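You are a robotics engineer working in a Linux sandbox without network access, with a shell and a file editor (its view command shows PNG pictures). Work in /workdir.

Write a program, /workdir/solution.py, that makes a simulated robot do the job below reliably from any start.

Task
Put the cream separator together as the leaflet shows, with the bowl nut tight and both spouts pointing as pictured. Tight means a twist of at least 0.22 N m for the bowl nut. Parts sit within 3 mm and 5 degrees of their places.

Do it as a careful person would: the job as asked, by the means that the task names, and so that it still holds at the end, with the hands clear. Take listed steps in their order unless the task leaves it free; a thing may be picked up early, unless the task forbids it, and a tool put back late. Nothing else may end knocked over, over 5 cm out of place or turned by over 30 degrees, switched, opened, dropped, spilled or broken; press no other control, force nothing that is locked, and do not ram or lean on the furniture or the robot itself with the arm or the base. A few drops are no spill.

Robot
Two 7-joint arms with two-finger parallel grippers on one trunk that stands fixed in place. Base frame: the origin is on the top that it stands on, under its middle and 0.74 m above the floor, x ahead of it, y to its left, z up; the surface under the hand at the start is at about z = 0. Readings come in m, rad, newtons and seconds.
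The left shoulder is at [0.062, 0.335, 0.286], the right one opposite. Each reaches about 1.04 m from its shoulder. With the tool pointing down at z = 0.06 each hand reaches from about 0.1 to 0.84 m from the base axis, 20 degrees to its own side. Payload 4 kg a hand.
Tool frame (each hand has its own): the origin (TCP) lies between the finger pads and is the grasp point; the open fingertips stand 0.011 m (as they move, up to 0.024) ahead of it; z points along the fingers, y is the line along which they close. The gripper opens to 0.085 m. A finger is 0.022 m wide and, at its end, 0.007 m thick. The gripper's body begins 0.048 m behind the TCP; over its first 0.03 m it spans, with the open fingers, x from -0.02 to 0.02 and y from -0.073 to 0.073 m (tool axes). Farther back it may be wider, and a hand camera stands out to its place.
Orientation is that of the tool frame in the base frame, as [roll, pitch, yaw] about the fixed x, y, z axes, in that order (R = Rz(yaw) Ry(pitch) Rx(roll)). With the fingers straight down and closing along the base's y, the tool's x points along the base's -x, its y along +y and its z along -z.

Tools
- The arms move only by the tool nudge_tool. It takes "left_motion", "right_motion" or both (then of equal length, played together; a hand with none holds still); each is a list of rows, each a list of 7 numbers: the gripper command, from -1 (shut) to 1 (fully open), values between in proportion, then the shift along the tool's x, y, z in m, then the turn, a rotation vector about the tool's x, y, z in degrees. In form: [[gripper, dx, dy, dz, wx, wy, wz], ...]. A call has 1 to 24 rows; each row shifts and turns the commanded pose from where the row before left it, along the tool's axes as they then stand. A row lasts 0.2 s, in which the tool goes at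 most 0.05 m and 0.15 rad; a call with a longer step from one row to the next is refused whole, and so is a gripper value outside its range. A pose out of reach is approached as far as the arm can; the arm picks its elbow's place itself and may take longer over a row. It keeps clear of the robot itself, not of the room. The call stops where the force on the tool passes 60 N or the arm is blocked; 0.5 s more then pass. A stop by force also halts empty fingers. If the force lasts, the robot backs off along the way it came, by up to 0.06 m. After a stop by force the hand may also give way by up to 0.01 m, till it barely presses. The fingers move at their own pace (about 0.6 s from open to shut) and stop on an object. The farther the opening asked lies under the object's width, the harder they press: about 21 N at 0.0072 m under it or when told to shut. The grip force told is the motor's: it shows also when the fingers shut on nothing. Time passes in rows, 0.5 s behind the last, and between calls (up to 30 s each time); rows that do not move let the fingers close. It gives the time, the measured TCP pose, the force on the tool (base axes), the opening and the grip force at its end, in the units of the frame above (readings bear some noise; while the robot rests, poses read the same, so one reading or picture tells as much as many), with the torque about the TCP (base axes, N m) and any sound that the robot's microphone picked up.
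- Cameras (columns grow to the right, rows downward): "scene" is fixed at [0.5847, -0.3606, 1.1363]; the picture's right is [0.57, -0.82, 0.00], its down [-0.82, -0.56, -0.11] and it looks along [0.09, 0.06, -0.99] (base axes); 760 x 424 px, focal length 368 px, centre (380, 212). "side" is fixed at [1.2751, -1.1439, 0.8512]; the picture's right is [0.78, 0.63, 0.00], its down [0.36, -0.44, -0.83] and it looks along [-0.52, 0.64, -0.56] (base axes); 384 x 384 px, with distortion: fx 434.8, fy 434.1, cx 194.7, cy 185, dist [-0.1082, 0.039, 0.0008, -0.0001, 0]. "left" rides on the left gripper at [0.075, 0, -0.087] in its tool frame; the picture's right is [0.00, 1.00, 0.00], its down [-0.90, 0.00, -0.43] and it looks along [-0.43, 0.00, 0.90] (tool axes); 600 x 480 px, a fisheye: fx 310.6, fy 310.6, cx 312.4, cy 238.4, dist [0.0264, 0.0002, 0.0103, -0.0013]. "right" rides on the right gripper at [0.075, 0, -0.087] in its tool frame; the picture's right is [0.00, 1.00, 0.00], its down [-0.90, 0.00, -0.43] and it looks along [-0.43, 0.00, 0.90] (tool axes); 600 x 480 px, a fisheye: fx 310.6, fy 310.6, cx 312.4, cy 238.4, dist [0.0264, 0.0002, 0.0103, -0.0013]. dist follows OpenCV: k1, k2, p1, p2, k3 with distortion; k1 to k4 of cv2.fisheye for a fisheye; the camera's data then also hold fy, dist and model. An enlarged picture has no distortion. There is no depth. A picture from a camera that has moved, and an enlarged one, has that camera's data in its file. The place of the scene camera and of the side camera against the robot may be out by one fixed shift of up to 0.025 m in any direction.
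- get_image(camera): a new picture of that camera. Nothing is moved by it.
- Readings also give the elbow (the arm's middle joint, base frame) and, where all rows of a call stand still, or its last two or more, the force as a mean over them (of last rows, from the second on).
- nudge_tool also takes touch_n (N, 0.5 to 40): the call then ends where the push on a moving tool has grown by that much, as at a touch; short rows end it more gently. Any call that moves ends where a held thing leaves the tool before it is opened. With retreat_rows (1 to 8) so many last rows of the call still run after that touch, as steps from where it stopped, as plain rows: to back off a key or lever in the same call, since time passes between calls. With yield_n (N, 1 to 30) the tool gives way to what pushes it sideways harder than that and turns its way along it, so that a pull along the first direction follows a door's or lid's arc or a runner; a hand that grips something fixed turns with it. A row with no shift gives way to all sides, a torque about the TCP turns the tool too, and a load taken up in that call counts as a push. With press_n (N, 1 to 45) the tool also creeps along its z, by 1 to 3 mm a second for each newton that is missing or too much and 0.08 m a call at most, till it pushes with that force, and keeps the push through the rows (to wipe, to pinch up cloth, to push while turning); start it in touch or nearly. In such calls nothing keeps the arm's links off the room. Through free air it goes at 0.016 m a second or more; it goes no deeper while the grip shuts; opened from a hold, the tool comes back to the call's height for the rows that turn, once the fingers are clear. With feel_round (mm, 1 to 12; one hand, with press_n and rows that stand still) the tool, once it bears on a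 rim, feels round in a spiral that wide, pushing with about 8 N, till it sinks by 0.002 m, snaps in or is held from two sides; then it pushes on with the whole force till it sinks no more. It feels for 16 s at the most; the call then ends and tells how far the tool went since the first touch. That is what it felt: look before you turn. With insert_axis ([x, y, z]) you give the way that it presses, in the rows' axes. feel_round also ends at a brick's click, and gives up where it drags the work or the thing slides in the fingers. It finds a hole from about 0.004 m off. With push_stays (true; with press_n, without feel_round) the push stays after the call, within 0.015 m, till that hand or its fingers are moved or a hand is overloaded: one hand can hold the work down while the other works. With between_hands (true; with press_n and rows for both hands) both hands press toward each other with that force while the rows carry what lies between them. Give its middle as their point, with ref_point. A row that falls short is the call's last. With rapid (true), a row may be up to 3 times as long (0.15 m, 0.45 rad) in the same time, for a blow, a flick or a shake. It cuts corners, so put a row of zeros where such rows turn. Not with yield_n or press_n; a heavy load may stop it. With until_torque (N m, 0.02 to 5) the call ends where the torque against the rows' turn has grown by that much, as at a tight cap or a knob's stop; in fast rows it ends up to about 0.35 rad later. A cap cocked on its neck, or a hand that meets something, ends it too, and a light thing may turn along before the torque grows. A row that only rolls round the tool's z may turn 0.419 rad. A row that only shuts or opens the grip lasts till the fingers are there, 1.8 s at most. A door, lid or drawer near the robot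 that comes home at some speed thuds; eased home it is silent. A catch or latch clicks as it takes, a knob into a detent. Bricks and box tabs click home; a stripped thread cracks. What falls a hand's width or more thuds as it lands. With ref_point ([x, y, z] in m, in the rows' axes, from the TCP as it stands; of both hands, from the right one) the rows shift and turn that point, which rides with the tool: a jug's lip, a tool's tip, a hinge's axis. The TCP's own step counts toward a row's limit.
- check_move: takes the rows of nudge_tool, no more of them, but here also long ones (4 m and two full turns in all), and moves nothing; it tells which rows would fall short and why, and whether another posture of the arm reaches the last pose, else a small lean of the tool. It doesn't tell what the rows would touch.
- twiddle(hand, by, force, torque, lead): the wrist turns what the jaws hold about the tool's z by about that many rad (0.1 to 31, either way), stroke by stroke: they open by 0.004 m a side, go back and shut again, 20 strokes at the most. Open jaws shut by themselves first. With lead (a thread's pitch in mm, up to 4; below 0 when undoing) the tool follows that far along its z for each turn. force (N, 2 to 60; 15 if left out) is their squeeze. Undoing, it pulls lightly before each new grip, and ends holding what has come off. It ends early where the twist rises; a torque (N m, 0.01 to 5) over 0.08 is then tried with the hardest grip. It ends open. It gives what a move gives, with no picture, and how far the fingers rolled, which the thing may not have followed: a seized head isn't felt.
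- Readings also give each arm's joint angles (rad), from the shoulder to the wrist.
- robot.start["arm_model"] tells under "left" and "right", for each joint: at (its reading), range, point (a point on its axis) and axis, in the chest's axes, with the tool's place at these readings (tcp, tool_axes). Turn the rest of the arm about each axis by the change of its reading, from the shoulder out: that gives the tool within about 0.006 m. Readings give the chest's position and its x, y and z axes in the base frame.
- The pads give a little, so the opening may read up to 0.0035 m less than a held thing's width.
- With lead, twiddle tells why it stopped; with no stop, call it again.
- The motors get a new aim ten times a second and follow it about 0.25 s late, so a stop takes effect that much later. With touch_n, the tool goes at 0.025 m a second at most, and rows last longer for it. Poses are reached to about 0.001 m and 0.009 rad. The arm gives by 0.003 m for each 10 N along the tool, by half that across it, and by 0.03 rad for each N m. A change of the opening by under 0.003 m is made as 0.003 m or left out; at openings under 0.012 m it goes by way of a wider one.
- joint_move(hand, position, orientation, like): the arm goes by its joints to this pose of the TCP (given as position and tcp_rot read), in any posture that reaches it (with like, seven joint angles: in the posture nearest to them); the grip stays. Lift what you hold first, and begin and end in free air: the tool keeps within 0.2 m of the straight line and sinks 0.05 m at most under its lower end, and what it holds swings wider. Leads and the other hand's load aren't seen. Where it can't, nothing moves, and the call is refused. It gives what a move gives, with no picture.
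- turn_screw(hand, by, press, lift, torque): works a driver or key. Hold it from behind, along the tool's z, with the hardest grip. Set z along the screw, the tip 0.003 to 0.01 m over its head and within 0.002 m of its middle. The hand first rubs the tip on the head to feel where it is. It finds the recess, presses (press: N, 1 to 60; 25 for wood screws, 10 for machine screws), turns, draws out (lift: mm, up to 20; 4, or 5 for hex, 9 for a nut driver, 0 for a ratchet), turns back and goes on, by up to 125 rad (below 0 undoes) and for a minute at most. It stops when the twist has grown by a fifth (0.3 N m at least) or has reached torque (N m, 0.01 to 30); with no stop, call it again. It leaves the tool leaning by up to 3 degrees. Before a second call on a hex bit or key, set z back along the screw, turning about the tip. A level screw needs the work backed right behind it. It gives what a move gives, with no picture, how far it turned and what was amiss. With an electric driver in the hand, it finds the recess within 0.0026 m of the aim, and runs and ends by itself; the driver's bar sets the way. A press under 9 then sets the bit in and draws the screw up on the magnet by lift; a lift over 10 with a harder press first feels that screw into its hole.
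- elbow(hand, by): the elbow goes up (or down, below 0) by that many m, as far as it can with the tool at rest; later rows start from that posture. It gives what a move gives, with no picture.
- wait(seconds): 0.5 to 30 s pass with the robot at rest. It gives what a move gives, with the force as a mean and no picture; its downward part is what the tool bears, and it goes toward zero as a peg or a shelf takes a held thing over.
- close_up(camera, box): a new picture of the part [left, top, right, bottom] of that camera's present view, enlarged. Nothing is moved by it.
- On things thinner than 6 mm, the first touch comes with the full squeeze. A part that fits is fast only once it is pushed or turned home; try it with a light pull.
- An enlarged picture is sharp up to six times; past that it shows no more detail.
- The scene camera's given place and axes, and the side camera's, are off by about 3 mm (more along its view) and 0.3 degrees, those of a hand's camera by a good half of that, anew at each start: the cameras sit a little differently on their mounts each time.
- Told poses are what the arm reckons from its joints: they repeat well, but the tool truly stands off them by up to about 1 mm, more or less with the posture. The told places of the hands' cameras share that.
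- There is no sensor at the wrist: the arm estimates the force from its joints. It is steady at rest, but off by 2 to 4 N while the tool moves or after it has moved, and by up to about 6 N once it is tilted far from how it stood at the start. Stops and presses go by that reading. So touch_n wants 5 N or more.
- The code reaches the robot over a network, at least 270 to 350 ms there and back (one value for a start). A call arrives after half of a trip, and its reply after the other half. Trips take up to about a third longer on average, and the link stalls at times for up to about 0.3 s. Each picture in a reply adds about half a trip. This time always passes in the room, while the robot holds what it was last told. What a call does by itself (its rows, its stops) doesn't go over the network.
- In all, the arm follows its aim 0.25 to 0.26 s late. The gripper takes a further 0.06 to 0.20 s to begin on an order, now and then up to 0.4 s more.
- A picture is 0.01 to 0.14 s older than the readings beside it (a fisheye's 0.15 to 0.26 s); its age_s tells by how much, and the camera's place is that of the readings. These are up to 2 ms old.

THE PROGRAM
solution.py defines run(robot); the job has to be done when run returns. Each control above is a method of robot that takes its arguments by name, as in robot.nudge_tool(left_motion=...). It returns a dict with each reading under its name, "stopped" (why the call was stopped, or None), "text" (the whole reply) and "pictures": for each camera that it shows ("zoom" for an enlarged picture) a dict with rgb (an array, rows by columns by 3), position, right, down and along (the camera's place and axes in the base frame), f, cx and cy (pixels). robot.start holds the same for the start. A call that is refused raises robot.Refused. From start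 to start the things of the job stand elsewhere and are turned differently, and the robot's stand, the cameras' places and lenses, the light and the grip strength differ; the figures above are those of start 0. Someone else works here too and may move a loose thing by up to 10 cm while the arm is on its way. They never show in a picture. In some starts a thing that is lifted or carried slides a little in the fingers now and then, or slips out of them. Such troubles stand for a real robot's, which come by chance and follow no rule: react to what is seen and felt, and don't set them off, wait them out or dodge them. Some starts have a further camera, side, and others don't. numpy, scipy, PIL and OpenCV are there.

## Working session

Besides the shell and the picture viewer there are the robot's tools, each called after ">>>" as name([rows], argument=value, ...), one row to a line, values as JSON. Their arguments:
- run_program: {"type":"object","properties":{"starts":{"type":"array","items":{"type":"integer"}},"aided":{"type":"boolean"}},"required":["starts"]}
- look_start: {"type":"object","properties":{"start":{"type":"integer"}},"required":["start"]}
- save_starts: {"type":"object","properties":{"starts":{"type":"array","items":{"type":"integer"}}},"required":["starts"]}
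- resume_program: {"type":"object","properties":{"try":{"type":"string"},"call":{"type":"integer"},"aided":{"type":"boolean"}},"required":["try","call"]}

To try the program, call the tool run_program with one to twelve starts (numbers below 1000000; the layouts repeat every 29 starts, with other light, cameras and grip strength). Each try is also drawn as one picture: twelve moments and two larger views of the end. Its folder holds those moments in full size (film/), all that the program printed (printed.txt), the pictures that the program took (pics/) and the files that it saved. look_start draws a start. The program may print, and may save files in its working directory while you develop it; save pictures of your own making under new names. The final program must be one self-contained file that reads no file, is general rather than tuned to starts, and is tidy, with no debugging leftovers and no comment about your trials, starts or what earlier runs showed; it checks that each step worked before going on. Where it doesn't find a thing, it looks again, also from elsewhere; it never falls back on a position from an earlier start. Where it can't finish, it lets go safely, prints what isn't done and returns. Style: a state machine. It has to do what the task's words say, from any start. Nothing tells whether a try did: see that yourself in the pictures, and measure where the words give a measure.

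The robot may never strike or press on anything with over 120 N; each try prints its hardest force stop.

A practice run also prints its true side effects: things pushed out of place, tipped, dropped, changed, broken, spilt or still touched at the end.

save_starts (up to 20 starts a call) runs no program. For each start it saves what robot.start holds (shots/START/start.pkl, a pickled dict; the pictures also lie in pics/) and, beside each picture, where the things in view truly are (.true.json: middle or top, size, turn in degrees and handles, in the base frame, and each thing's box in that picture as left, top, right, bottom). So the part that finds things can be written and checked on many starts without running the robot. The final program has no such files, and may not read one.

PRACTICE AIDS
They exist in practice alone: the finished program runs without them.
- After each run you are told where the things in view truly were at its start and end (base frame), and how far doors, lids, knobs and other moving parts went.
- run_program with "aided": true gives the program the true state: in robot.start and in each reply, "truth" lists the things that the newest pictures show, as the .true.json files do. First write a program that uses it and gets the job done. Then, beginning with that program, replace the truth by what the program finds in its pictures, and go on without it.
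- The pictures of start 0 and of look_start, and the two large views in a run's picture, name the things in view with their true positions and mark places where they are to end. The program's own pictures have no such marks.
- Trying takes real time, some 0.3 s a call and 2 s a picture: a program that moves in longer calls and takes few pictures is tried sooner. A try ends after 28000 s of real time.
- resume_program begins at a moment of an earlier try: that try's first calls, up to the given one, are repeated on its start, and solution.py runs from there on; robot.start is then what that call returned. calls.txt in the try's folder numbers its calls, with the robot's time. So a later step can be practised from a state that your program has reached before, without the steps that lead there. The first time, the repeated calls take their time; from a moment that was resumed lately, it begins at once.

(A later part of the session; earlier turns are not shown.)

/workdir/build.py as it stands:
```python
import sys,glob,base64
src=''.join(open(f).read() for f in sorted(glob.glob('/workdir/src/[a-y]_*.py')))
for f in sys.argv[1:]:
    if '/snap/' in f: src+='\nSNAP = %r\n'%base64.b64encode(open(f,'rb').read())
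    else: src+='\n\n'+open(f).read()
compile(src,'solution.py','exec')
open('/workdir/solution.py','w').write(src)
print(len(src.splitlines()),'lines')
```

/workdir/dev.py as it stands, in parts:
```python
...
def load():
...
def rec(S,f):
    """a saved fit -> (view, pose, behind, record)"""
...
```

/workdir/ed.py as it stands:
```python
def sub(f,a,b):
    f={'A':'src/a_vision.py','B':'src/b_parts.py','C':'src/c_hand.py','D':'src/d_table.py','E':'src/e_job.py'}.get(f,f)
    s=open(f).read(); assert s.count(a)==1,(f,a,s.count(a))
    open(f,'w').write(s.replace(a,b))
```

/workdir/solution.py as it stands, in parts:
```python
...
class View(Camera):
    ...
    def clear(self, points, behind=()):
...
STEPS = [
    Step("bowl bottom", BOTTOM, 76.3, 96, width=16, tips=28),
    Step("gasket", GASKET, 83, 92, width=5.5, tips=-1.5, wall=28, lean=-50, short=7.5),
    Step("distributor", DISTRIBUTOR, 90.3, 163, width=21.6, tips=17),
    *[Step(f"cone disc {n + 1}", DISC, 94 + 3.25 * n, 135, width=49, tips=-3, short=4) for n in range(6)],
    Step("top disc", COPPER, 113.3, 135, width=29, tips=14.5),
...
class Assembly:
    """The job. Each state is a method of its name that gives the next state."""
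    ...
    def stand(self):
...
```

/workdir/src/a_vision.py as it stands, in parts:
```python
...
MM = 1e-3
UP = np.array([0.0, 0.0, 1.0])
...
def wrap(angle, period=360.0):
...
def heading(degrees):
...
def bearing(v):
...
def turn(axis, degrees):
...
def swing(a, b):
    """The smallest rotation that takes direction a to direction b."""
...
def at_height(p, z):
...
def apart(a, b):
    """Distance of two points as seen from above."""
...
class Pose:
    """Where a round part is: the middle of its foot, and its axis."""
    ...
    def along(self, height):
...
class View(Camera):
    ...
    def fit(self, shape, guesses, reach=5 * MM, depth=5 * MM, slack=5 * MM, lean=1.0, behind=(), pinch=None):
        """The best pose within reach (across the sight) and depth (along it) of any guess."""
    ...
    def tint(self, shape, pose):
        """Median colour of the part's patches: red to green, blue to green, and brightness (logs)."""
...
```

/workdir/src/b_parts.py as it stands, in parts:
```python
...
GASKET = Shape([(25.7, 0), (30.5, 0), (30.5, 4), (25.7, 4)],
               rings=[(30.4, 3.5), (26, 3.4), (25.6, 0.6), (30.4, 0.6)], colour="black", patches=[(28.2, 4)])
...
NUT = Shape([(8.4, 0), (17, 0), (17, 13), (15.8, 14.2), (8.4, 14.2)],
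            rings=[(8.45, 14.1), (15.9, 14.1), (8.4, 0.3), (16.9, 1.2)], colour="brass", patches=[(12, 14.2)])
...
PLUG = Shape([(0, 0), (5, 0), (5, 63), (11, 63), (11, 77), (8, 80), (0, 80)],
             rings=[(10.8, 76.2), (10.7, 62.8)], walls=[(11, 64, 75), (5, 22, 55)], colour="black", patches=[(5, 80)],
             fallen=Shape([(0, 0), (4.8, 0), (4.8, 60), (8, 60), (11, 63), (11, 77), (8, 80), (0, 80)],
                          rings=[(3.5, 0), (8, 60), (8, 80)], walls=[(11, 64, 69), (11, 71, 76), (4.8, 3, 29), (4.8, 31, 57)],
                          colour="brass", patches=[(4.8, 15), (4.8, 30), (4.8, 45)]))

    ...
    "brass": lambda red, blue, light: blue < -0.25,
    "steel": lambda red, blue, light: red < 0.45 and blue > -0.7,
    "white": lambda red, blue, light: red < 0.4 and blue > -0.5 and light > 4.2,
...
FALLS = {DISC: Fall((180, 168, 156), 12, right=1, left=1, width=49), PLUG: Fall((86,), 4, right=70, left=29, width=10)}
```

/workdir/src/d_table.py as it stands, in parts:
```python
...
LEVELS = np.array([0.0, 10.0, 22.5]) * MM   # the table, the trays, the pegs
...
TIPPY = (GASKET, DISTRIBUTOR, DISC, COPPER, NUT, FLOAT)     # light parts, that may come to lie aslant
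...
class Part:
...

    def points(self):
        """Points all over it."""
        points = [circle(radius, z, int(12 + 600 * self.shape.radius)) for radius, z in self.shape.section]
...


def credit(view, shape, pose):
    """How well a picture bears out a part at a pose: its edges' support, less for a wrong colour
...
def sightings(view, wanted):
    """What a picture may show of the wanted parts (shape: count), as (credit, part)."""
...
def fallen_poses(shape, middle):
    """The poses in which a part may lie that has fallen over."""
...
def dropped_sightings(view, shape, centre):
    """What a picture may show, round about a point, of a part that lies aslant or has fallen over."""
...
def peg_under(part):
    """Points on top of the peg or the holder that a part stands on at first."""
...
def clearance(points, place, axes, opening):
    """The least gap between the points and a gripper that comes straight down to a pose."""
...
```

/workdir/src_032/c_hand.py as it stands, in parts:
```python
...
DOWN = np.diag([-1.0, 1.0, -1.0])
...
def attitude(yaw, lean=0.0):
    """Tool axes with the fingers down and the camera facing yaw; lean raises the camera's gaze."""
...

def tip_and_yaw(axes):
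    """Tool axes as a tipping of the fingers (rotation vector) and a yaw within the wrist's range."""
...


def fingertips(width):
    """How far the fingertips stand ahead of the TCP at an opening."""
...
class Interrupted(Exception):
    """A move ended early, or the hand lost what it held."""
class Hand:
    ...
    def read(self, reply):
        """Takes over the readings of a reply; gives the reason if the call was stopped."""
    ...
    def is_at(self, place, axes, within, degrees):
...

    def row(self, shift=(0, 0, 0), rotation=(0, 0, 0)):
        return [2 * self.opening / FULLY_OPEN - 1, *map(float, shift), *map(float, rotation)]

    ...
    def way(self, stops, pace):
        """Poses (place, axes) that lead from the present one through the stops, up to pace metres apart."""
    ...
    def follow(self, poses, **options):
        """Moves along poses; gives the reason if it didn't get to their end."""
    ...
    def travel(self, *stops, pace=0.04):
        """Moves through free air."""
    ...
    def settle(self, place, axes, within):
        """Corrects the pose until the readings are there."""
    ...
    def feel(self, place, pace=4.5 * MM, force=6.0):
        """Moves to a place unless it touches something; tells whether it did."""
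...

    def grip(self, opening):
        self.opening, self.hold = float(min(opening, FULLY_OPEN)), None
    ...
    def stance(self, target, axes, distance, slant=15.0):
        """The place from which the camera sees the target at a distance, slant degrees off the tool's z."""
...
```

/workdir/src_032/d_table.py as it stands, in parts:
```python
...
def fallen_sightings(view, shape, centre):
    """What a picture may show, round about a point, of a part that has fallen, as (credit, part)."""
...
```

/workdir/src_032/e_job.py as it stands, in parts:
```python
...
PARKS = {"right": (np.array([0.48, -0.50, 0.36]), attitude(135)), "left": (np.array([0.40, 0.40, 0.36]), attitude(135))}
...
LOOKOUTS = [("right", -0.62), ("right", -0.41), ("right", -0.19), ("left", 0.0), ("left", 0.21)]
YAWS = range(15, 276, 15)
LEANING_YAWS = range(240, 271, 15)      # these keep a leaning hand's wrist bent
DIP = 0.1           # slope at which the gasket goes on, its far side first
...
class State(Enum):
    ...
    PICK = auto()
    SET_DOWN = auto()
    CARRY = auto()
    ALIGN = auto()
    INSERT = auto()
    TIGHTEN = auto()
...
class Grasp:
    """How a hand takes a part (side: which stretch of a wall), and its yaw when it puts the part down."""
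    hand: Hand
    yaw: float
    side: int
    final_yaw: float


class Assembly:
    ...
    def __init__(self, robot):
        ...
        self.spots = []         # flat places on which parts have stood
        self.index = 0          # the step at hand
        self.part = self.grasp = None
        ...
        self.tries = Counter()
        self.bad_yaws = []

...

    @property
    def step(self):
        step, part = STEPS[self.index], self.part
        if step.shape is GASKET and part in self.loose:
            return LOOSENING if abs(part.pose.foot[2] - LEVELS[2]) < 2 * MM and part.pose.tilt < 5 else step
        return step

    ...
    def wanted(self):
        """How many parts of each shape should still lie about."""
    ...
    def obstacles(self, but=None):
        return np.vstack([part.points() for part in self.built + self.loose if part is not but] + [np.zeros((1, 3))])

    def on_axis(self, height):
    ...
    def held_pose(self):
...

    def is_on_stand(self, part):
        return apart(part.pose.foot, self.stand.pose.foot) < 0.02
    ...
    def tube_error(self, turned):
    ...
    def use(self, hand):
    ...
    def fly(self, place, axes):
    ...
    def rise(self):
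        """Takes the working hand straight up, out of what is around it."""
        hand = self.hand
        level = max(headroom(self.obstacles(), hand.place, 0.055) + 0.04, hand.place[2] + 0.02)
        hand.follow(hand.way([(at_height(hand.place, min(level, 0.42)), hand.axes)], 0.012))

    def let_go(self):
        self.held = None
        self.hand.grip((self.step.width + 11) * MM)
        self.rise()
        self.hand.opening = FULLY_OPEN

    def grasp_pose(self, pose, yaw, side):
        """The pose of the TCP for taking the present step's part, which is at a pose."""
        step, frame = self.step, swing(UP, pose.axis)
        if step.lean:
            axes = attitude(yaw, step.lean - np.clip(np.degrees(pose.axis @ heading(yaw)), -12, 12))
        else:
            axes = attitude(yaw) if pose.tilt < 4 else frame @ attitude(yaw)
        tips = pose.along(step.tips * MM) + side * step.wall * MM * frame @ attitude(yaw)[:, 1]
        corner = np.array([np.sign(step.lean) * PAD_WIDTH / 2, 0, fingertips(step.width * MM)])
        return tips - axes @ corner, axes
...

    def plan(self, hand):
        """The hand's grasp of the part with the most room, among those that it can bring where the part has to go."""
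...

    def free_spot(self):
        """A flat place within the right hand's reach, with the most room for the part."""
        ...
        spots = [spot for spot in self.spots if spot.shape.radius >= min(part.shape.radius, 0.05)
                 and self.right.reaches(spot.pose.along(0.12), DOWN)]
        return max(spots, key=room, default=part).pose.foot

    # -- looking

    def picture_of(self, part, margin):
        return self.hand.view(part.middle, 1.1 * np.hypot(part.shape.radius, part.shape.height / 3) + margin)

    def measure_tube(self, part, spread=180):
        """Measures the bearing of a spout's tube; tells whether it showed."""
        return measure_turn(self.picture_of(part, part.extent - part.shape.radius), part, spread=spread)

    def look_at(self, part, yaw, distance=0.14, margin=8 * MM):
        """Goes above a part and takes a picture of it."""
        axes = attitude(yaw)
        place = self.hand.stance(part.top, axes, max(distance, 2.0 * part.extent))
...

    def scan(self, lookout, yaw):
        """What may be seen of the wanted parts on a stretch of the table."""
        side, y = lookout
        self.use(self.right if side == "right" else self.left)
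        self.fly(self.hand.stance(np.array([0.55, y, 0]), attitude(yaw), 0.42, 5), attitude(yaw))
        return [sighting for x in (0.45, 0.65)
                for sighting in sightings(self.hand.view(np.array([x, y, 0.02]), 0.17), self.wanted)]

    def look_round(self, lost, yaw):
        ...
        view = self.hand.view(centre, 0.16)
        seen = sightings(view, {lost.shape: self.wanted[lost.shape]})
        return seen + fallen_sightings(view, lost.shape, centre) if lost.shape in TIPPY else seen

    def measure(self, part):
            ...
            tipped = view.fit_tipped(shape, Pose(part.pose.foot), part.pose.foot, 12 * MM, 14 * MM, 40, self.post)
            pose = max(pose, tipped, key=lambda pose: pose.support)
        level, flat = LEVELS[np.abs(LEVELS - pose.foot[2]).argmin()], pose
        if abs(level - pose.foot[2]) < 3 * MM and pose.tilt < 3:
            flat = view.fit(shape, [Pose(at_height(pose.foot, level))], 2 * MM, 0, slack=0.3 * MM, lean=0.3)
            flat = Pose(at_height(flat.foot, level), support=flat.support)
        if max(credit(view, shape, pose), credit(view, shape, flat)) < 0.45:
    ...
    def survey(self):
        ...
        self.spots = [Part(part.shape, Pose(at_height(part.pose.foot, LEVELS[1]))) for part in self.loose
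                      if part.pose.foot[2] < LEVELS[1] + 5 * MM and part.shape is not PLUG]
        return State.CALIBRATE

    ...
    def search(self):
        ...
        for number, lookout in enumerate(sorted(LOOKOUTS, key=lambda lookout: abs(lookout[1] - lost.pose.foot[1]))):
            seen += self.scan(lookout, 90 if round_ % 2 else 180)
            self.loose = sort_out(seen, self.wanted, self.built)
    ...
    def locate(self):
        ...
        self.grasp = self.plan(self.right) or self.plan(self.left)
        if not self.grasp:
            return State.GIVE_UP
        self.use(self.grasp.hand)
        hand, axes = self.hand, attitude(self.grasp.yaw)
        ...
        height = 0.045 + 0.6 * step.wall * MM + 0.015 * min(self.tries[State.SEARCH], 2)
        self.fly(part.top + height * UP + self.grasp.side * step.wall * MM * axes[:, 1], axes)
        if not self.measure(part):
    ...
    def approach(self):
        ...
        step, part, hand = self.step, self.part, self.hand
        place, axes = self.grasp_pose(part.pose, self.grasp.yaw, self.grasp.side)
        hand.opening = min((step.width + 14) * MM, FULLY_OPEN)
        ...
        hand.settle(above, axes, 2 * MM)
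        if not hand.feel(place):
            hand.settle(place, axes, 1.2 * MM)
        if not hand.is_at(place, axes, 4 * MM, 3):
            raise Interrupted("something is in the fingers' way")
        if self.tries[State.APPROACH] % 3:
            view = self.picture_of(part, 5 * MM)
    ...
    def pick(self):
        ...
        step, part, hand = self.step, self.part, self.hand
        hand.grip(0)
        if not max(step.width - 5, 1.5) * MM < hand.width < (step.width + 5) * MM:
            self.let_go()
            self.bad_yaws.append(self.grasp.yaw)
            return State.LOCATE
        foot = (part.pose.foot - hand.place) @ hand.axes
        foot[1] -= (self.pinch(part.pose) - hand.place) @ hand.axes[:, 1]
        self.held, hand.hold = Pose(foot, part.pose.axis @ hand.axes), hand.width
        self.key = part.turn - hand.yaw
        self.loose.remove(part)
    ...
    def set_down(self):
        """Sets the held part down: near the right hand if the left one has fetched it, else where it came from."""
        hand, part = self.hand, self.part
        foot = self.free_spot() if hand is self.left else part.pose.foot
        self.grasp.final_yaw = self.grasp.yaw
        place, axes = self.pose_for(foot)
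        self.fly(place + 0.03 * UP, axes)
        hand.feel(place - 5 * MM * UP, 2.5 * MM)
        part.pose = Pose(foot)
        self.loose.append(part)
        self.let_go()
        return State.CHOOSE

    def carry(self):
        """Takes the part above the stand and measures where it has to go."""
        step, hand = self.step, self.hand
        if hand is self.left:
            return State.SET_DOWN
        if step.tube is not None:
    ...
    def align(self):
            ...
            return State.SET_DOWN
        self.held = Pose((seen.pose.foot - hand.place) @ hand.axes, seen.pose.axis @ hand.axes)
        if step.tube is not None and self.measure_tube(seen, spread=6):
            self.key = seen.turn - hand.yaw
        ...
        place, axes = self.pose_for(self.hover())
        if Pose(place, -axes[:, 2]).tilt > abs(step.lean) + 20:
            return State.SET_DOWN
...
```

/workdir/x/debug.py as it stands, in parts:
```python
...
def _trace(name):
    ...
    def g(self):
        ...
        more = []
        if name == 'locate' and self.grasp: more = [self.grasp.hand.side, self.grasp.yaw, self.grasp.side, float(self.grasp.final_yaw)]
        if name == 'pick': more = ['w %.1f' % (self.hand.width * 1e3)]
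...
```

```bash
cd /workdir && cat > /tmp/p2.py <<'E'
import sys; sys.path.insert(0,'/workdir')
from ed import sub
sub('B','''                          rings=[(3.5, 0), (8, 60), (8, 80)], walls=[(11, 64, 69), (11, 71, 76), (4.8, 3, 29), (4.8, 31, 57)],
                          colour="brass", patches=[(4.8, 15), (4.8, 30), (4.8, 45)]))''','''                          rings=[(4, 0), (8, 80)], colour="yellow", patches=[(4.8, 15), (4.8, 30), (4.8, 45)],
                          walls=[(4.7, 3, 20), (4.7, 22, 39), (4.7, 41, 58), (10.8, 64, 69), (10.8, 71, 76)]))''')
sub('B','''    "steel": lambda''','''    "yellow": lambda red, blue, light: blue < -0.7,
    "steel": lambda''')
# ---- hand
sub('C','''    def row(self, shift''','''    def relative(self, pose):
        """A pose in the tool's frame."""
        return Pose((pose.foot - self.place) @ self.axes, pose.axis @ self.axes)

    def row(self, shift''')
sub('C','''    def grip(self, opening):''','''    def close_in(self, place, axes):
        """Goes the last stretch to a grasp, by touch."""
        if not self.feel(place):
            self.settle(place, axes, 1.2 * MM)
        if not self.is_at(place, axes, 4 * MM, 3):
            raise Interrupted("something is in the fingers' way")

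    def draw_back(self, point):
        """Opens the fingers and draws them back until they are well clear of a point."""
        self.grip(max(self.opening, self.width + 14 * MM) if self.opening else self.width + 14 * MM)
        ahead = self.axes[:, 2]
        self.follow(self.way([(self.place - max(0.11 - (point - self.place) @ ahead, 0) * ahead, self.axes)], 0.012))

    def pinch(self, width):
        """Shuts the fingers; tells whether they hold something of about this width."""
        self.grip(0)
        return max(width - 5 * MM, 1.5 * MM) < self.width < width + 5 * MM

    def grip(self, opening):''')
sub('C','''        self.grip(max(self.opening, self.width + 14 * MM) if self.opening else self.width + 14 * MM)
''','''        self.grip(self.opening or self.width + 14 * MM)
''')
sub('C','def pinch(self, width):','def shut_on(self, width):')
# ---- job
sub('E','''YAWS = range(15, 276, 15)
''','''MEETING = np.array([0.42, 0.0, 0.315])  # where a part passes from hand to hand
YAWS = range(15, 276, 15)
''')
sub('E','''    SET_DOWN = auto()
''','''    SET_DOWN = auto()
    HAND_OVER = auto()
    TAKE_BACK = auto()
''')
sub('E','''    """How a hand takes a part (side: which stretch of a wall), and its yaw when it puts the part down."""
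    hand: Hand
    yaw: float
    side: int
    final_yaw: float
''','''    """How a hand takes a part, and its yaw when it puts the part down."""
    hand: Hand
    yaw: float
    final_yaw: float
    side: int = 0           # which stretch of a wall
    aligned: bool = False   # the fingers point along the part's axis, not straight down
''')
sub('E','''        self.index = 0  ''','''        self.pegs = []
        self.index = 0  ''')
sub('E','''        return np.vstack([part.points() for part in self.built + self.loose if part is not but] + [np.zeros((1, 3))])
''','''        """Points all over the things on the table, but for one part and the peg under it."""
        pegs = [peg for peg in self.pegs if not but or apart(peg.mean(0), but.pose.foot) > 0.015]
        return np.vstack([np.zeros(3), *pegs, *(part.points() for part in self.built + self.loose if part is not but)])
''')
sub('E','''    def grasp_pose(self, pose, yaw, side):
        """The pose of the TCP for taking the present step's part, which is at a pose."""
        step, frame = self.step, swing(UP, pose.axis)
        if step.lean:
            axes = attitude(yaw, step.lean - np.clip(np.degrees(pose.axis @ heading(yaw)), -12, 12))
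        else:
            axes = attitude(yaw) if pose.tilt < 4 else frame @ attitude(yaw)
        tips = pose.along(step.tips * MM) + side * step.wall * MM * frame @ attitude(yaw)[:, 1]
''','''    def grasp_pose(self, pose, grasp):
        """The pose of the TCP for taking the present step's part, which is at a pose."""
        step, frame, axes = self.step, swing(UP, pose.axis), attitude(grasp.yaw)
        if pose.fallen:
            tips = pose.along(FALLS[step.shape].right * MM) - 6 * MM * UP
        else:
            tips = pose.along(step.tips * MM) + grasp.side * step.wall * MM * frame @ axes[:, 1]
        if step.lean:
            axes = attitude(grasp.yaw, step.lean - np.clip(np.degrees(pose.axis @ heading(grasp.yaw)), -12, 12))
        elif grasp.aligned:
            axes = frame @ axes
''')
a=open('/workdir/src/e_job.py').read()
i=a.index('    def plan(self, hand):'); j=a.index('    def free_spot(self):')
a=a[:i]+'''    def grasps(self, hand):
        """The ways in which a hand might take the part, with its wrist within range."""
        step, pose = self.step, self.part.pose
        if pose.fallen and pose.tilt < 135:
            yaws = bearing(pose.axis) + np.array([0, 180, 360])
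        else:
            yaws = LEANING_YAWS if step.shape is GASKET else YAWS
        aslant = pose.tilt > 4 and not pose.fallen
        for yaw, side, aligned in product(yaws, (1, -1) if step.wall else (0,), {aslant, False}):
            final = 250 if step.lean else yaw
            if step.tube is not None and hand is self.right:
                final = wrap(yaw + self.tube_error(self.part.turn) - 145) + 145
            if YAWS[0] <= min(yaw, final) and max(yaw, final) <= YAWS[-1] and (hand is self.right or not pose.fallen):
                yield Grasp(hand, yaw, final, side, aligned)

    def plan(self, hand):
        """The hand's grasp of the part with the most room, among those that it can bring where the part has to go."""
        pose, others, options = self.part.pose, self.obstacles(self.part), []
        fetched = self.free_spot() - pose.foot + 0.13 * UP if hand is self.left else np.zeros(3)
        for grasp in self.grasps(hand):
            place, axes = self.grasp_pose(pose, grasp)
            if hand.reaches(place + 0.08 * UP, axes) and hand.reaches(place + fetched, axes):
                yaw, final, slope = grasp.yaw, grasp.final_yaw, pose.axis @ attitude(grasp.yaw)[:, 1]
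                merit = (min(clearance(others, place, axes, (self.step.width + 16) * MM), 0.012)
                         - 0.1 * (grasp.side * slope if grasp.side else abs(slope))
                         + 0.005 * grasp.aligned
                         - 0.006 * sum(abs(yaw - bad.yaw) < 25 for bad in self.bad_grasps)
                         - 0.003 * sum(bad.aligned == grasp.aligned for bad in self.bad_grasps)
                         - 1e-4 * max(abs(yaw - 145), abs(final - 145), 95)
                         - 2e-5 * (abs(final - 180) + abs(final - yaw)))
                options.append((merit, grasp))
        return max(options, key=lambda option: option[0], default=(0, None))[1]

'''+a[j:]
a=a.replace('self.bad_yaws.append(self.grasp.yaw)','self.bad_grasps.append(self.grasp)').replace('self.bad_yaws','self.bad_grasps')
open('/workdir/src/e_job.py','w').write(a)
sub('E','''                 and self.right.reaches(spot.pose.along(0.12), DOWN)]
        return max(spots, key=room, default=part).pose.foot
''','''                 and self.right.reaches(spot.pose.along(0.12), DOWN)]
        return max(spots, key=room, default=part).pose.foot

    def pass_to(self, taker, place, axes, width):
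        """The other hand comes in along its fingers and takes the held part, and the working hand draws back."""
        giver, pose = self.hand, self.held_pose()
        taker.opening = width + 16 * MM
        taker.travel((place - 0.11 * axes[:, 2], axes))
        taker.travel((place - 0.04 * axes[:, 2], axes), pace=0.02)
        taker.close_in(place, axes)
        if not taker.shut_on(width):
            raise Interrupted("the other hand missed the part")
        self.hand, self.held, taker.hold = taker, taker.relative(pose), taker.width
        giver.draw_back(MEETING)
''')
sub('E','''        return self.hand.view(part.middle, 1.1 * np.hypot(part.shape.radius, part.shape.height / 3) + margin)
''','''        size = np.hypot(part.shape.radius, part.shape.height / (2 if part.pose.fallen else 3))
        return self.hand.view(part.middle, 1.1 * size + margin)
''')
sub('E','''    def scan(self, lookout, yaw):
        """What may be seen of the wanted parts on a stretch of the table."""
        side, y = lookout
        self.use(self.right if side == "right" else self.left)
        self.fly(self.hand.stance(np.array([0.55, y, 0]), attitude(yaw), 0.42, 5), attitude(yaw))
        return [sighting for x in (0.45, 0.65)
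                for sighting in sightings(self.hand.view(np.array([x, y, 0.02]), 0.17), self.wanted)]
''','''    def scan(self, lookout, yaw, dropped=None):
        """What may be seen of the wanted parts on a stretch of the table, and of a shape that may have been dropped."""
        (side, y), seen = lookout, []
        self.use(self.right if side == "right" else self.left)
        self.fly(self.hand.stance(np.array([0.55, y, 0]), attitude(yaw), 0.42, 5), attitude(yaw))
        for centre in np.array([(0.45, y, 0.02), (0.65, y, 0.02)]):
            view = self.hand.view(centre, 0.17)
            seen += sightings(view, self.wanted) + dropped_sightings(view, dropped, centre)
        return seen
''')
sub('E','''        seen = sightings(view, {lost.shape: self.wanted[lost.shape]})
        return seen + fallen_sightings(view, lost.shape, centre) if lost.shape in TIPPY else seen
''','''        return sightings(view, {lost.shape: self.wanted[lost.shape]}) + dropped_sightings(view, lost.shape, centre)
''')
sub('E','''            seen += self.scan(lookout, 90 if round_ % 2 else 180)''','''            seen += self.scan(lookout, 90 if round_ % 2 else 180, lost.shape if self.tries[State.PICK] else None)''')
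sub('E','''            pose = max(pose, tipped, key=lambda pose: pose.support)
        level,''','''            pose = max(pose, tipped, key=lambda pose: pose.support)
        if shape in FALLS and pose.support < 0.7:
            fallen = view.fit(shape, fallen_poses(shape, part.middle), 12 * MM, 10 * MM, slack=0.01, lean=10.0)
            pose = max(pose, fallen, key=lambda pose: credit(view, shape, pose))
        level,''')
sub('E','''        if not self.grasp:
            return State.GIVE_UP
        self.use''','''        if not self.grasp:
            return State.SEARCH
        self.use''')
sub('E','''        self.fly(part.top + height * UP + self.grasp.side * step.wall * MM * axes[:, 1], axes)''',
'''        over = part.middle + 0.01 * UP if part.pose.fallen else part.top
        self.fly(over + height * UP + self.grasp.side * step.wall * MM * axes[:, 1], axes)''')
sub('E','self.grasp_pose(part.pose, self.grasp.yaw, self.grasp.side)','self.grasp_pose(part.pose, self.grasp)')
sub('E','''        if not hand.feel(place):
            hand.settle(place, axes, 1.2 * MM)
        if not hand.is_at(place, axes, 4 * MM, 3):
            raise Interrupted("something is in the fingers' way")
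''','''        hand.close_in(place, axes)
''')
sub('E','''        hand.grip(0)
        if not max(step.width - 5, 1.5) * MM < hand.width < (step.width + 5) * MM:
''','''        if not hand.shut_on(step.width * MM):
''')
sub('E','''        foot = (part.pose.foot - hand.place) @ hand.axes
        foot[1] -= (self.pinch(part.pose) - hand.place) @ hand.axes[:, 1]
        self.held, hand.hold = Pose(foot, part.pose.axis @ hand.axes), hand.width
''','''        self.held, hand.hold = hand.relative(part.pose), hand.width
        self.held.foot[1] -= (self.pinch(part.pose) - hand.place) @ hand.axes[:, 1]
''')
sub('E','''        """Sets the held part down: near the right hand if the left one has fetched it, else where it came from."""
        hand, part = self.hand, self.part
        foot = self.free_spot() if hand is self.left else part.pose.foot
        self.grasp.final_yaw = self.grasp.yaw
        place, axes = self.pose_for(foot)
        self.fly(place + 0.03 * UP, axes)
        hand.feel(place - 5 * MM * UP, 2.5 * MM)
        part.pose = Pose(foot)
        self.loose.append(part)
        self.let_go()
        return State.CHOOSE

    def carry(self):
        """Takes the part above the stand and measures where it has to go."""
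        step, hand = self.step, self.hand
        if hand is self.left:
''','''        """Sets the held part down where it came from, or else on a flat place near the right hand."""
        hand, part = self.hand, self.part
        foot = self.free_spot() if hand is self.left or part.pose.tilt > 12 else part.pose.foot
        self.grasp.final_yaw = self.grasp.yaw
        place, axes = (foot + 0.02 * UP, attitude(180)) if part.pose.fallen else self.pose_for(foot)
        self.fly(place + 0.04 * UP, axes)
        hand.feel(place - 5 * MM * UP, 2.5 * MM)
        part.pose = self.held_pose() if part.pose.fallen else Pose(foot)
        self.loose.append(part)
        self.let_go()
        return State.CHOOSE

    def hand_over(self):
        """The part has fallen over. The left hand takes it from the side, with its wrist ready to roll it upright."""
        fall, axes = FALLS[self.part.shape], attitude(180)
        self.fly(MEETING + 0.015 * UP, axes)
        pose = self.measure_held()
        if pose.support < 0.35:
            return State.SET_DOWN
        self.held = self.right.relative(pose)
        axes = turn([0, 1, 0], np.degrees(np.arctan2(pose.axis[0], pose.axis[2]))) @ sideways(pose.axis[0] > 0)
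        place = pose.along(fall.left * MM) - (fingertips(fall.width * MM) - 9 * MM) * axes[:, 2]
        self.pass_to(self.left, place, axes, fall.width * MM)
        return State.TAKE_BACK

    def take_back(self):
        """The left hand rolls the part upright, and the right hand takes it from above."""
        self.left.travel((at_height(self.left.place, MEETING[2]), sideways(self.held.axis[0] > 0)))
        self.grasp = Grasp(self.right, 180, 180)
        try:
            self.pass_to(self.right, *self.grasp_pose(self.held_pose(), self.grasp), self.step.width * MM)
        finally:
            if self.hand is self.right:
                self.part.pose = Pose(self.free_spot())
        self.left.travel(PARKS["left"])
        return State.CARRY

    def carry(self):
        """Takes the part above the stand and measures where it has to go."""
        step, hand = self.step, self.hand
        if self.part.pose.fallen:
            return State.HAND_OVER if hand is self.right else State.TAKE_BACK
        if hand is self.left:
''')
sub('E','''        self.held = Pose((seen.pose.foot - hand.place) @ hand.axes, seen.pose.axis @ hand.axes)
''','''        self.held = hand.relative(seen.pose)
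''')
sub('E','''        if Pose(place, -axes[:, 2]).tilt > abs(step.lean) + 20:''','''        if Pose(place, -axes[:, 2]).tilt > abs(step.lean) + (7 if step.shape is NUT else 20):''')
sub('E','''        hand = self.hand
        if self.held and not hand.hold:
            self.part.pose = self.held_pose()
''','''        hand = self.hand
        if self.failed in (State.HAND_OVER, State.TAKE_BACK):
            (self.left if hand is self.right else self.right).draw_back(MEETING)
            if hand is self.right:
                self.left.travel(PARKS["left"])
        if self.held and not hand.hold:
            self.bad_grasps += [self.grasp] * (self.failed is State.PICK)
            self.part.pose = self.held_pose()
''')
sub('E','''                      if part.pose.foot[2] < LEVELS[1] + 5 * MM and part.shape is not PLUG]
''','''                      if not part.is_pegged]
        self.pegs = [peg_under(part) for part in self.loose if part.is_pegged]
''')
sub('D','''    def points(self):
''','''    @property
    def is_pegged(self):
        return self.shape is PLUG or self.pose.foot[2] > LEVELS[1] + 5 * MM

    def points(self):
''')
sub('C','''def tip_and_yaw(axes):''','''def sideways(camera_up):
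    """Tool axes with the fingers pointing to the right."""
    return attitude(90, -90) if camera_up else attitude(270, 90)


def tip_and_yaw(axes):''')
E
python3 /tmp/p2.py && sed -i 's/fallen_sightings/dropped_sightings/g; s/self.grasp.side, float/self.grasp.side, self.grasp.aligned, float/' x/debug.py && python3 build.py && grep -h "fit measure_held NUT" runs/03[12]*/log.txt runs/02[89]*/log.txt | sed 's/.*tilt//' | sort -n | tail -5; grep -h "fit measure " runs/03[12]*/log.txt runs/02[89]*/log.txt | awk '{t=$(NF-1); s=$NF; if (t>12 && s>0.44) print $4,t,s}' | sort | awk '{printf "%s | ",$0}'
```

```text
1631 lines
 0.3 0.82
 0.3 0.87
 0.4 0.89
 0.5 0.88
 0.5 0.88
COPPER 36.1 0.91 | DISC 35.8 0.92 | DISC 36.9 0.91 | DISC 39.6 0.51 | DISC 41.1 0.47 | DISC 41.8 0.45 | DISC 42.4 0.45 | DISC 42.8 0.48 | DISC 42.9 0.47 | DISC 43.1 0.52 | DISC 45.9 0.48 | DISC 46.1 0.47 | DISC 48.9 0.47 | DISC 48.9 0.62 | DISC 51.5 0.52 | DISC 51.5 0.54 | DISC 51.7 0.55 | DISC 52.1 0.56 | GASKET 12.2 0.54 | GASKET 12.3 0.55 | GASKET 13.2 0.47 | GASKET 13.2 0.59 | GASKET 13.3 0.59 | GASKET 14.1 0.65 | GASKET 14.2 0.66 | GASKET 16.2 0.71 | GASKET 16.5 0.72 | GASKET 17.7 0.78 | GASKET 18.0 0.71 | GASKET 18.6 0.75 | GASKET 19.3 0.68 | GASKET 20.5 0.70 | GASKET 20.6 0.73 | GASKET 21.4 0.46 | GASKET 21.8 0.78 | GASKET 22.1 0.80 | GASKET 22.3 0.66 | GASKET 22.5 0.71 | GASKET 22.5 0.71 | GASKET 24.7 0.46 | GASKET 24.9 0.46 | NUT 25.0 0.83 | NUT 25.0 0.83 | NUT 25.1 0.87 | NUT 25.2 0.87 | NUT 25.3 0.80 | NUT 25.3 0.81 | NUT 25.3 0.85 | NUT 25.3 0.86 | PLUG 19.6 0.67 | PLUG 27.4 0.55 | PLUG 27.8 0.47 | PLUG 29.4 0.67 | 
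```

```bash
cd /workdir && cat > /tmp/p3.py <<'E'
import sys; sys.path.insert(0,'/workdir')
from ed import sub
sub('E','''        try:
            self.pass_to(self.right, *self.grasp_pose(self.held_pose(), self.grasp), self.step.width * MM)
        finally:
            if self.hand is self.right:
                self.part.pose = Pose(self.free_spot())
''','''        self.pass_to(self.right, *self.grasp_pose(self.held_pose(), self.grasp), self.step.width * MM)
''')
sub('E','''        if self.part.pose.fallen:
            return State.HAND_OVER''','''        if self.is_held_wrong():
            return State.HAND_OVER''')
sub('E','if part.pose.fallen else self.pose_for(foot)','if self.is_held_wrong() else self.pose_for(foot)')
sub('E','self.held_pose() if part.pose.fallen else Pose(foot)','self.held_pose() if self.is_held_wrong() else Pose(foot)')
sub('E','''    def is_on_stand(self, part):''','''    def is_held_wrong(self):
        """Whether the part lies crosswise or upside down in the fingers."""
        return self.part.shape in FALLS and self.held.axis[2] > -0.5

    def is_on_stand(self, part):''')
sub('E','[0.42, 0.0, 0.315])  #','[0.42, 0.0, 0.28])   #')
E
python3 /tmp/p3.py; cat > t34.py <<'E'
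from dev import *
S=load()
T=[]
for f in sorted(glob.glob('runs/0[23]*_start*/ov/*_17*.pkl')):
    if 'drop' in f or int(f[5:8])<27: continue
    try: v,p,b,r=rec(S,f)
    except Exception as e: continue
    if r['shape']!='PLUG' or r['support']<0.45: continue
    t=v.tint(S.PLUG,p)
    if t is not None: T.append((f.split('/')[-1].split('_')[1],f[5:16],p.tilt,r['support'],*t))
good=np.array([t[4:] for t in T if t[2]<6]); print(len(good),np.percentile(good,[0,2,50,98,100],axis=0))
for t in T:
    if t[2]>=6 or t[5]<-0.3 or t[4]>0.3: print(t[:2],np.round(t[2:],2))
E
python3 t34.py | head -40
```

```text
159 [[-0.07 -0.16  3.04]
 [-0.06 -0.14  3.14]
 [ 0.12 -0.03  3.74]
 [ 0.22  0.12  4.38]
 [ 0.27  0.12  4.44]]
('measure', '027_start14') [20.33  0.71  0.2  -0.22  4.5 ]
('measure', '027_start14') [22.31  0.54  0.19 -0.2   4.6 ]
('measure', '027_start14') [30.51  0.64  0.2  -0.22  4.48]
('measure', '032_start3/') [27.83  0.47  0.14 -0.27  4.57]
('measure', '032_start3/') [27.4   0.55  0.13 -0.27  4.71]
('measure', '032_start3/') [29.44  0.67  0.13 -0.27  4.76]
('measure', '032_start5/') [19.58  0.67  0.31 -0.35  4.48]
```

```bash
cd /workdir && python3 - <<'E'
from ed import sub
sub('B','''walls=[(11, 64, 75), (5, 22, 55)], colour="black", patches=[(5, 80)],''','''walls=[(11, 64, 75), (5, 22, 55)], colour="dark", patches=[(5, 80)],''')
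sub('B','''    "black": lambda''','''    "dark": lambda red, blue, light: red < 0.45 and light - 3 * blue < 5.05,
    "black": lambda''')
E
cat > x/loop.py <<'E'
_ca = Assembly.carry
_PL = dict(n=0)
def _carry(self):
    if self.index != 17 or self.is_held_wrong(): return _ca(self)
    note('experiment: plug held well', self.measure_held().support)
    _PL['n'] += 1
    if _PL['n'] > 3:
        self.index = 18; self.held = None; self.hand.hold = None
        return State.FINISH
    self.tries.clear(); self.bad_grasps.clear(); self.tries[State.PICK] = 1
    if _PL['n'] > 1:
        _SL['left'] = None
        self.fly(at_height(_PL['home'], 0.13) + [0.04, 0.04, 0], attitude(180))
    else: _PL['home'] = self.hand.place.copy()
    _SL['left'] = _SL['rng'].randint(4, 12)
    self.fly(at_height(self.stand.pose.foot, 0.36), attitude(180))
    return State.CARRY
Assembly.carry = _carry
_cho = Assembly.choose
def _choose(self):
    if self.index == 9: self.index = 17; self.loose = [p for p in self.loose]
    return _cho(self)
Assembly.choose = _choose
_wa = Assembly.wanted.fget
Assembly.wanted = property(lambda self: _wa(self) if self.index < 17 else Counter(s.shape for s in STEPS[9:]))
_ve = Assembly.verify
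Assembly.verify = lambda self: State.CHOOSE if self.index == 17 else _ve(self)
def run(robot):
    _SL['rng'] = random.Random(int(abs(robot.start['left_position'][0] * 1e4) + abs(robot.start['right_position'][1] * 1e4)) + int(robot.start['pictures']['scene']['rgb'].sum()))
    _SL['p'] = {**{i: 0 for i in range(18)}, **{i: 1 for i in range(3, 9)}}
    Assembly(_Robot(robot)).run()
E
sed -i 's/_SL\[.left.\] = _SL\[.rng.\].randint(3, 17)/_SL["left"] = _SL["rng"].randint(4, 17)/' x/slip.py; python3 build.py x/debug.py x/slip.py x/loop.py; python3 -m pyflakes solution.py 2>&1 | head; cat mock.py | head -70
```

```text
1791 lines
python3.13: No module named pyflakes
"""Kinematic stand-in for the robot and the vision, to exercise the state machine's logic."""
import sys, numpy as np, pickle, json, random, traceback
from scipy.spatial.transform import Rotation as R
from dev import load
S=load(); MM=1e-3
name=lambda sh:next(n for n,v in S.__dict__.items() if v is sh)
class World:
    def __init__(w,seed,trouble):
        w.r=random.Random(seed); w.trouble=trouble; w.t=0; w.calls=0; w.log=[]
        P=lambda sh,x,y,z,t=0:S.Part(sh,S.Pose(np.array([x,y,z])*MM),t)
        j=lambda:w.r.uniform(-15,15); a,b,c,d=j()+15,j(),j()+15,j()
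        w.stand=P(S.STAND,542,-190,0,1)
        w.parts=[P(sh,x+a,y+b,z) for sh,x,y,z in [(S.BOTTOM,480,-402,10),(S.GASKET,654,-335,22.5),(S.DISTRIBUTOR,475,-480,10),*[(S.DISC,x,y,22.5) for x in (555,640) for y in (-487,-565,-643)],(S.COPPER,565,-407,22.5),(S.HOOD,470,-558,10),(S.NUT,569,-329,10),(S.FLOAT,649,-413,10),(S.PLUG,465,-636,10)]]
        w.parts+=[P(S.SKIM,638+c,-13+d,10,143),P(S.CREAM,623+c,191+d,10,-90),P(S.CHAMBER,443+c,-29+d,10),P(S.TANK,447+c,158+d,10)]
        w.start=pickle.load(open('shots/%d/start.pkl'%(seed%29),'rb'))
        w.h={s:dict(p=np.array(w.start[s+'_position']),R=R.from_euler('xyz',w.start[s+'_tcp_rot']).as_matrix(),w=.085,held=None) for s in('left','right')}
        w.placed=[]
    class Refused(Exception): pass
    def reply(w,stop=None):
        w.calls+=1; w.t+=.9
        if w.calls>4000: raise RuntimeError('endless')
        d=dict(stopped=stop,text='',time=w.t)
        for s,h in w.h.items():
            d[s+'_position']=h['p'].tolist(); d[s+'_tcp_rot']=R.from_matrix(h['R']).as_euler('xyz').tolist(); d[s+'_width']=h['w']; d[s+'_joint angles']=S.POSTURES[s]
        return d
    def step_of(w,p):
        return next(s for s in S.STEPS[min(len([q for q in w.placed if q is not p]),17):]+S.STEPS if s.shape is p.shape)
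    def drop(w,h):
        p=h['held'][0]; h['held']=None; st=w.step_of(p)
        if S.apart(p.pose.foot,w.stand.pose.foot)<.004:
            z=st.seat+(st.short if p.shape is S.NUT and p.pose.foot[2]>.15 else 0)
            p.pose=S.Pose(S.at_height(w.stand.pose.foot,z*MM)); w.placed.append(p)
            if w.r.random()<w.trouble*.5 and p.shape is not S.NUT: p.pose=S.Pose(p.pose.foot+[0,0,.006],S.unit(np.array([.12,0,1]))); w.log.append('askew '+name(p.shape))
        elif S.apart(p.pose.foot,w.stand.pose.foot)<.12: p.pose=S.Pose(np.array([.70,-.2+w.r.uniform(-.1,.1),0]))
        else: p.pose=S.Pose(S.at_height(p.pose.foot,.01))
    def nudge_tool(w,left_motion=None,right_motion=None,touch_n=None,**k):
        side='left' if left_motion else 'right'; rows=left_motion or right_motion; h=w.h[side]
        assert 1<=len(rows)<=24; json.dumps(rows)
        for row in rows:
            assert -1<=row[0]<=1 and np.linalg.norm(row[1:4])<=.05 and np.radians(np.linalg.norm(row[4:]))<=.15,row
        if w.r.random()<w.trouble*.02: w.log.append('force stop'); return w.reply('force')
        for row in rows:
            w.t+=max(.2,np.linalg.norm(row[1:4])/.025 if touch_n else 0)
            ask=(row[0]+1)/2*.085
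            if h['held'] and ask>h['w']+.001: w.drop(h)
            if not h['held']:
                if ask<.001 and h['w']>.001:
                    for p in [q for q in w.parts if q not in w.placed[:-1]]:
                        st=w.step_of(p); tip=h['p']+h['R']@[np.sign(st.lean)*.011,0,S.fingertips(st.width*MM)]
                        if abs(S.apart(tip,p.pose.along(st.tips*MM))-st.wall*MM)<.004 and abs(tip[2]-p.pose.foot[2]-st.tips*MM)<.009:
                            h['held']=(p,(p.pose.foot-h['p'])@h['R'],p.pose.axis@h['R'],p.turn-S.tip_and_yaw(h['R'])[1]+w.r.uniform(-4,4)); ask=st.width*MM
                            if p in w.placed: w.placed.remove(p)
                            break
                if abs(ask-.0575)<1e-4:
                    g=w.parts[1]; a=h['R'][:,1]
                    if abs(g.pose.foot[2]-.0225)<1e-6 and S.apart(g.pose.foot,h['p'])<.005: g.pose=S.Pose(g.pose.foot+.006*a-[0,0,.001],S.turn(np.cross(S.UP,a),8)@S.UP)
                h['w']=ask
            p1=h['p']+h['R']@row[1:4]; R1=h['R']@R.from_rotvec(row[4:],degrees=True).as_matrix()
            if np.linalg.norm(p1-.31*R1[:,2]-S.SHOULDERS[side])>.733: w.log.append('short %s %s'%(side,p1.round(3))); return w.reply()
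            h['p'],h['R']=p1,R1
            if h['held']:
                p,f,a,key=h['held']; p.pose=S.Pose(h['p']+h['R']@f,h['R']@a); p.turn=key+S.tip_and_yaw(h['R'])[1]; st=w.step_of(p)
                on=S.apart(p.pose.foot,w.stand.pose.foot)<.01
                floor=(st.seat+st.short-(3 if p.shape is S.GASKET else 0))*MM if on else .01
                if on and touch_n and w.r.random()<w.trouble*.03: w.log.append('jam '+name(p.shape)); return w.reply('touch')
                if p.pose.foot[2]<floor-1e-4 and (h['R']@row[1:4])[2]<0:
                    dz=floor-p.pose.foot[2]; h['p'][2]+=dz; p.pose.foot[2]+=dz; return w.reply('touch')
                if w.r.random()<w.trouble*.01:
                    w.log.append('slip '+name(p.shape)); w.drop(h); h['w']=0; return w.reply('the held thing left the tool')
            elif touch_n and w.r.random()<w.trouble*.05:
```

>>> run_program(starts=[1,4,5])

```text
start 1: the program ran to its end; ended at 1117 s after 465 calls; force stops 0; side effects: separator tap is still touched; picture: runs/036_start1/film.png
truly, at the start (base frame, m): separator stand middle [0.5, -0.19, 0.048], turned 90.0 degrees; bowl bottom middle [0.48, -0.402, 0.054], turned 86.0 degrees; bowl gasket middle [0.654, -0.335, 0.024], turned 86.0 degrees; milk distributor middle [0.475, -0.48, 0.032], turned 86.0 degrees; cone disc middle [0.555, -0.563, 0.029], turned 86.0 degrees; cone disc middle [0.55, -0.641, 0.029], turned 86.0 degrees; cone disc middle [0.56, -0.485, 0.029], turned 86.0 degrees; cone disc middle [0.635, -0.646, 0.029], turned 86.0 degrees; cone disc middle [0.64, -0.568, 0.029], turned 86.0 degrees; cone disc middle [0.645, -0.491, 0.029], turned 86.0 degrees; copper top disc middle [0.565, -0.407, 0.035], turned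 86.0 degrees; bowl hood middle [0.47, -0.558, 0.039], turned 86.0 degrees; skim milk spout middle [0.619, 0.003, 0.033], turned 143.0 degrees; cream spout middle [0.623, 0.168, 0.04], turned -90.0 degrees; float chamber middle [0.443, -0.029, 0.028], turned 95.0 degrees; milk float middle [0.649, -0.413, 0.022], turned 86.0 degrees
truly, at the end (base frame, m): separator stand middle [0.5, -0.19, 0.048], turned 90.0 degrees; bowl bottom middle [0.543, -0.19, 0.12], turned 89.0 degrees; bowl gasket middle [0.542, -0.19, 0.085], turned 97.0 degrees; milk distributor middle [0.542, -0.19, 0.113], turned 86.0 degrees; cone disc middle [0.543, -0.19, 0.107], turned -6.0 degrees; cone disc middle [0.543, -0.19, 0.113], turned 87.0 degrees; cone disc middle [0.543, -0.19, 0.1], turned 88.0 degrees; cone disc middle [0.542, -0.19, 0.117], turned -149.0 degrees; cone disc middle [0.543, -0.19, 0.11], turned -132.0 degrees; cone disc middle [0.543, -0.19, 0.103], turned 85.0 degrees; copper top disc middle [0.564, -0.409, 0.035], turned 86.0 degrees; bowl hood middle [0.47, -0.558, 0.039], turned 86.0 degrees; skim milk spout middle [0.619, 0.003, 0.033], turned 143.0 degrees; cream spout middle [0.623, 0.168, 0.04], turned -90.0 degrees; float chamber middle [0.443, -0.029, 0.028], turned 95.0 degrees; milk float middle [0.665, -0.411, 0.022], turned 70.0 degrees
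The separator is assembled.

start 4: the program ran to its end; ended at 1901 s after 475 calls; force stops 0; side effects: separator tap on the floor; picture: runs/036_start4/film.png
truly, at the start (base frame, m): separator stand middle [0.5, -0.188, 0.048], turned 91.0 degrees; bowl bottom middle [0.508, -0.41, 0.054], turned 87.0 degrees; bowl gasket middle [0.681, -0.34, 0.024], turned 87.0 degrees; milk distributor middle [0.504, -0.487, 0.032], turned 87.0 degrees; cone disc middle [0.585, -0.569, 0.029], turned 87.0 degrees; cone disc middle [0.581, -0.647, 0.029], turned 87.0 degrees; cone disc middle [0.589, -0.492, 0.029], turned 87.0 degrees; cone disc middle [0.666, -0.651, 0.029], turned 87.0 degrees; cone disc middle [0.67, -0.574, 0.029], turned 87.0 degrees; cone disc middle [0.674, -0.496, 0.029], turned 87.0 degrees; copper top disc middle [0.593, -0.414, 0.035], turned 87.0 degrees; bowl hood middle [0.5, -0.565, 0.039], turned 87.0 degrees; skim milk spout middle [0.634, -0.005, 0.033], turned 138.0 degrees; cream spout middle [0.652, 0.16, 0.04], turned -95.0 degrees; float chamber middle [0.457, -0.022, 0.028], turned 90.0 degrees; milk float middle [0.678, -0.418, 0.022], turned 87.0 degrees
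truly, at the end (base frame, m): separator stand middle [0.5, -0.188, 0.048], turned 91.0 degrees; bowl bottom middle [0.543, -0.187, 0.12], turned 90.0 degrees; bowl gasket middle [0.543, -0.187, 0.085], turned 105.0 degrees; milk distributor middle [0.543, -0.188, 0.113], turned 88.0 degrees; cone disc middle [0.543, -0.188, 0.107], turned 82.0 degrees; cone disc middle [0.543, -0.188, 0.113], turned -178.0 degrees; cone disc middle [0.543, -0.188, 0.1], turned 32.0 degrees; cone disc middle [0.543, -0.187, 0.117], turned 68.0 degrees; cone disc middle [0.543, -0.188, 0.11], turned 85.0 degrees; cone disc middle [0.543, -0.188, 0.103], turned 90.0 degrees; copper top disc middle [0.588, -0.411, 0.035], turned 100.0 degrees; bowl hood middle [0.499, -0.565, 0.039], turned 88.0 degrees; skim milk spout middle [0.634, -0.005, 0.033], turned 138.0 degrees; cream spout middle [0.652, 0.16, 0.04], turned -95.0 degrees; float chamber middle [0.457, -0.022, 0.028], turned 90.0 degrees; milk float middle [0.674, -0.415, 0.022], turned 88.0 degrees
Not done: plug

start 5: the program ran to its end; ended at 449 s after 168 calls; force stops 1, the hardest at 64 N; side effects: separator disc2 is still touched; separator skim is still touched; picture: runs/036_start5/film.png
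truly, at the start (base frame, m): separator stand middle [0.492, -0.189, 0.048], turned 88.0 degrees; bowl bottom middle [0.495, -0.412, 0.054], turned 90.0 degrees; bowl gasket middle [0.665, -0.334, 0.024], turned 90.0 degrees; milk distributor middle [0.495, -0.49, 0.032], turned 90.0 degrees; cone disc middle [0.58, -0.568, 0.029], turned 90.0 degrees; cone disc middle [0.58, -0.646, 0.029], turned 90.0 degrees; cone disc middle [0.58, -0.49, 0.029], turned 90.0 degrees; cone disc middle [0.665, -0.646, 0.029], turned 90.0 degrees; cone disc middle [0.665, -0.568, 0.029], turned 90.0 degrees; cone disc middle [0.665, -0.49, 0.029], turned 90.0 degrees; copper top disc middle [0.58, -0.412, 0.035], turned 90.0 degrees; bowl hood middle [0.495, -0.568, 0.039], turned 90.0 degrees; skim milk spout middle [0.625, -0.001, 0.033], turned 138.0 degrees; cream spout middle [0.643, 0.163, 0.04], turned -95.0 degrees; float chamber middle [0.447, -0.018, 0.028], turned 90.0 degrees; milk float middle [0.665, -0.412, 0.022], turned 90.0 degrees
truly, at the end (base frame, m): separator stand middle [0.492, -0.189, 0.048], turned 88.0 degrees; bowl bottom middle [0.535, -0.19, 0.12], turned 88.0 degrees; bowl gasket middle [0.534, -0.189, 0.085], turned 77.0 degrees; milk distributor middle [0.535, -0.19, 0.113], turned 91.0 degrees; cone disc middle [0.58, -0.568, 0.029], turned 90.0 degrees; cone disc middle [0.58, -0.646, 0.029], turned 90.0 degrees; cone disc middle [0.648, -0.041, 0.056], turned 91.0 degrees; cone disc middle [0.665, -0.646, 0.029], turned 90.0 degrees; cone disc middle [0.665, -0.568, 0.029], turned 90.0 degrees; cone disc middle [0.665, -0.49, 0.029], turned 90.0 degrees; copper top disc middle [0.58, -0.412, 0.035], turned 90.0 degrees; bowl hood middle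 [0.495, -0.568, 0.039], turned 90.0 degrees; skim milk spout middle [0.624, -0.013, 0.033], turned 135.0 degrees; cream spout middle [0.643, 0.164, 0.04], turned -95.0 degrees; float chamber middle [0.447, -0.018, 0.028], turned 90.0 degrees; milk float middle [0.665, -0.412, 0.022], turned 90.0 degrees
Not done: cone disc 1, cone disc 2, cone disc 3, cone disc 4, cone disc 5, cone disc 6, top disc, hood, bowl nut, skim milk spout, cream spout, float chamber, float, tank, plug
```

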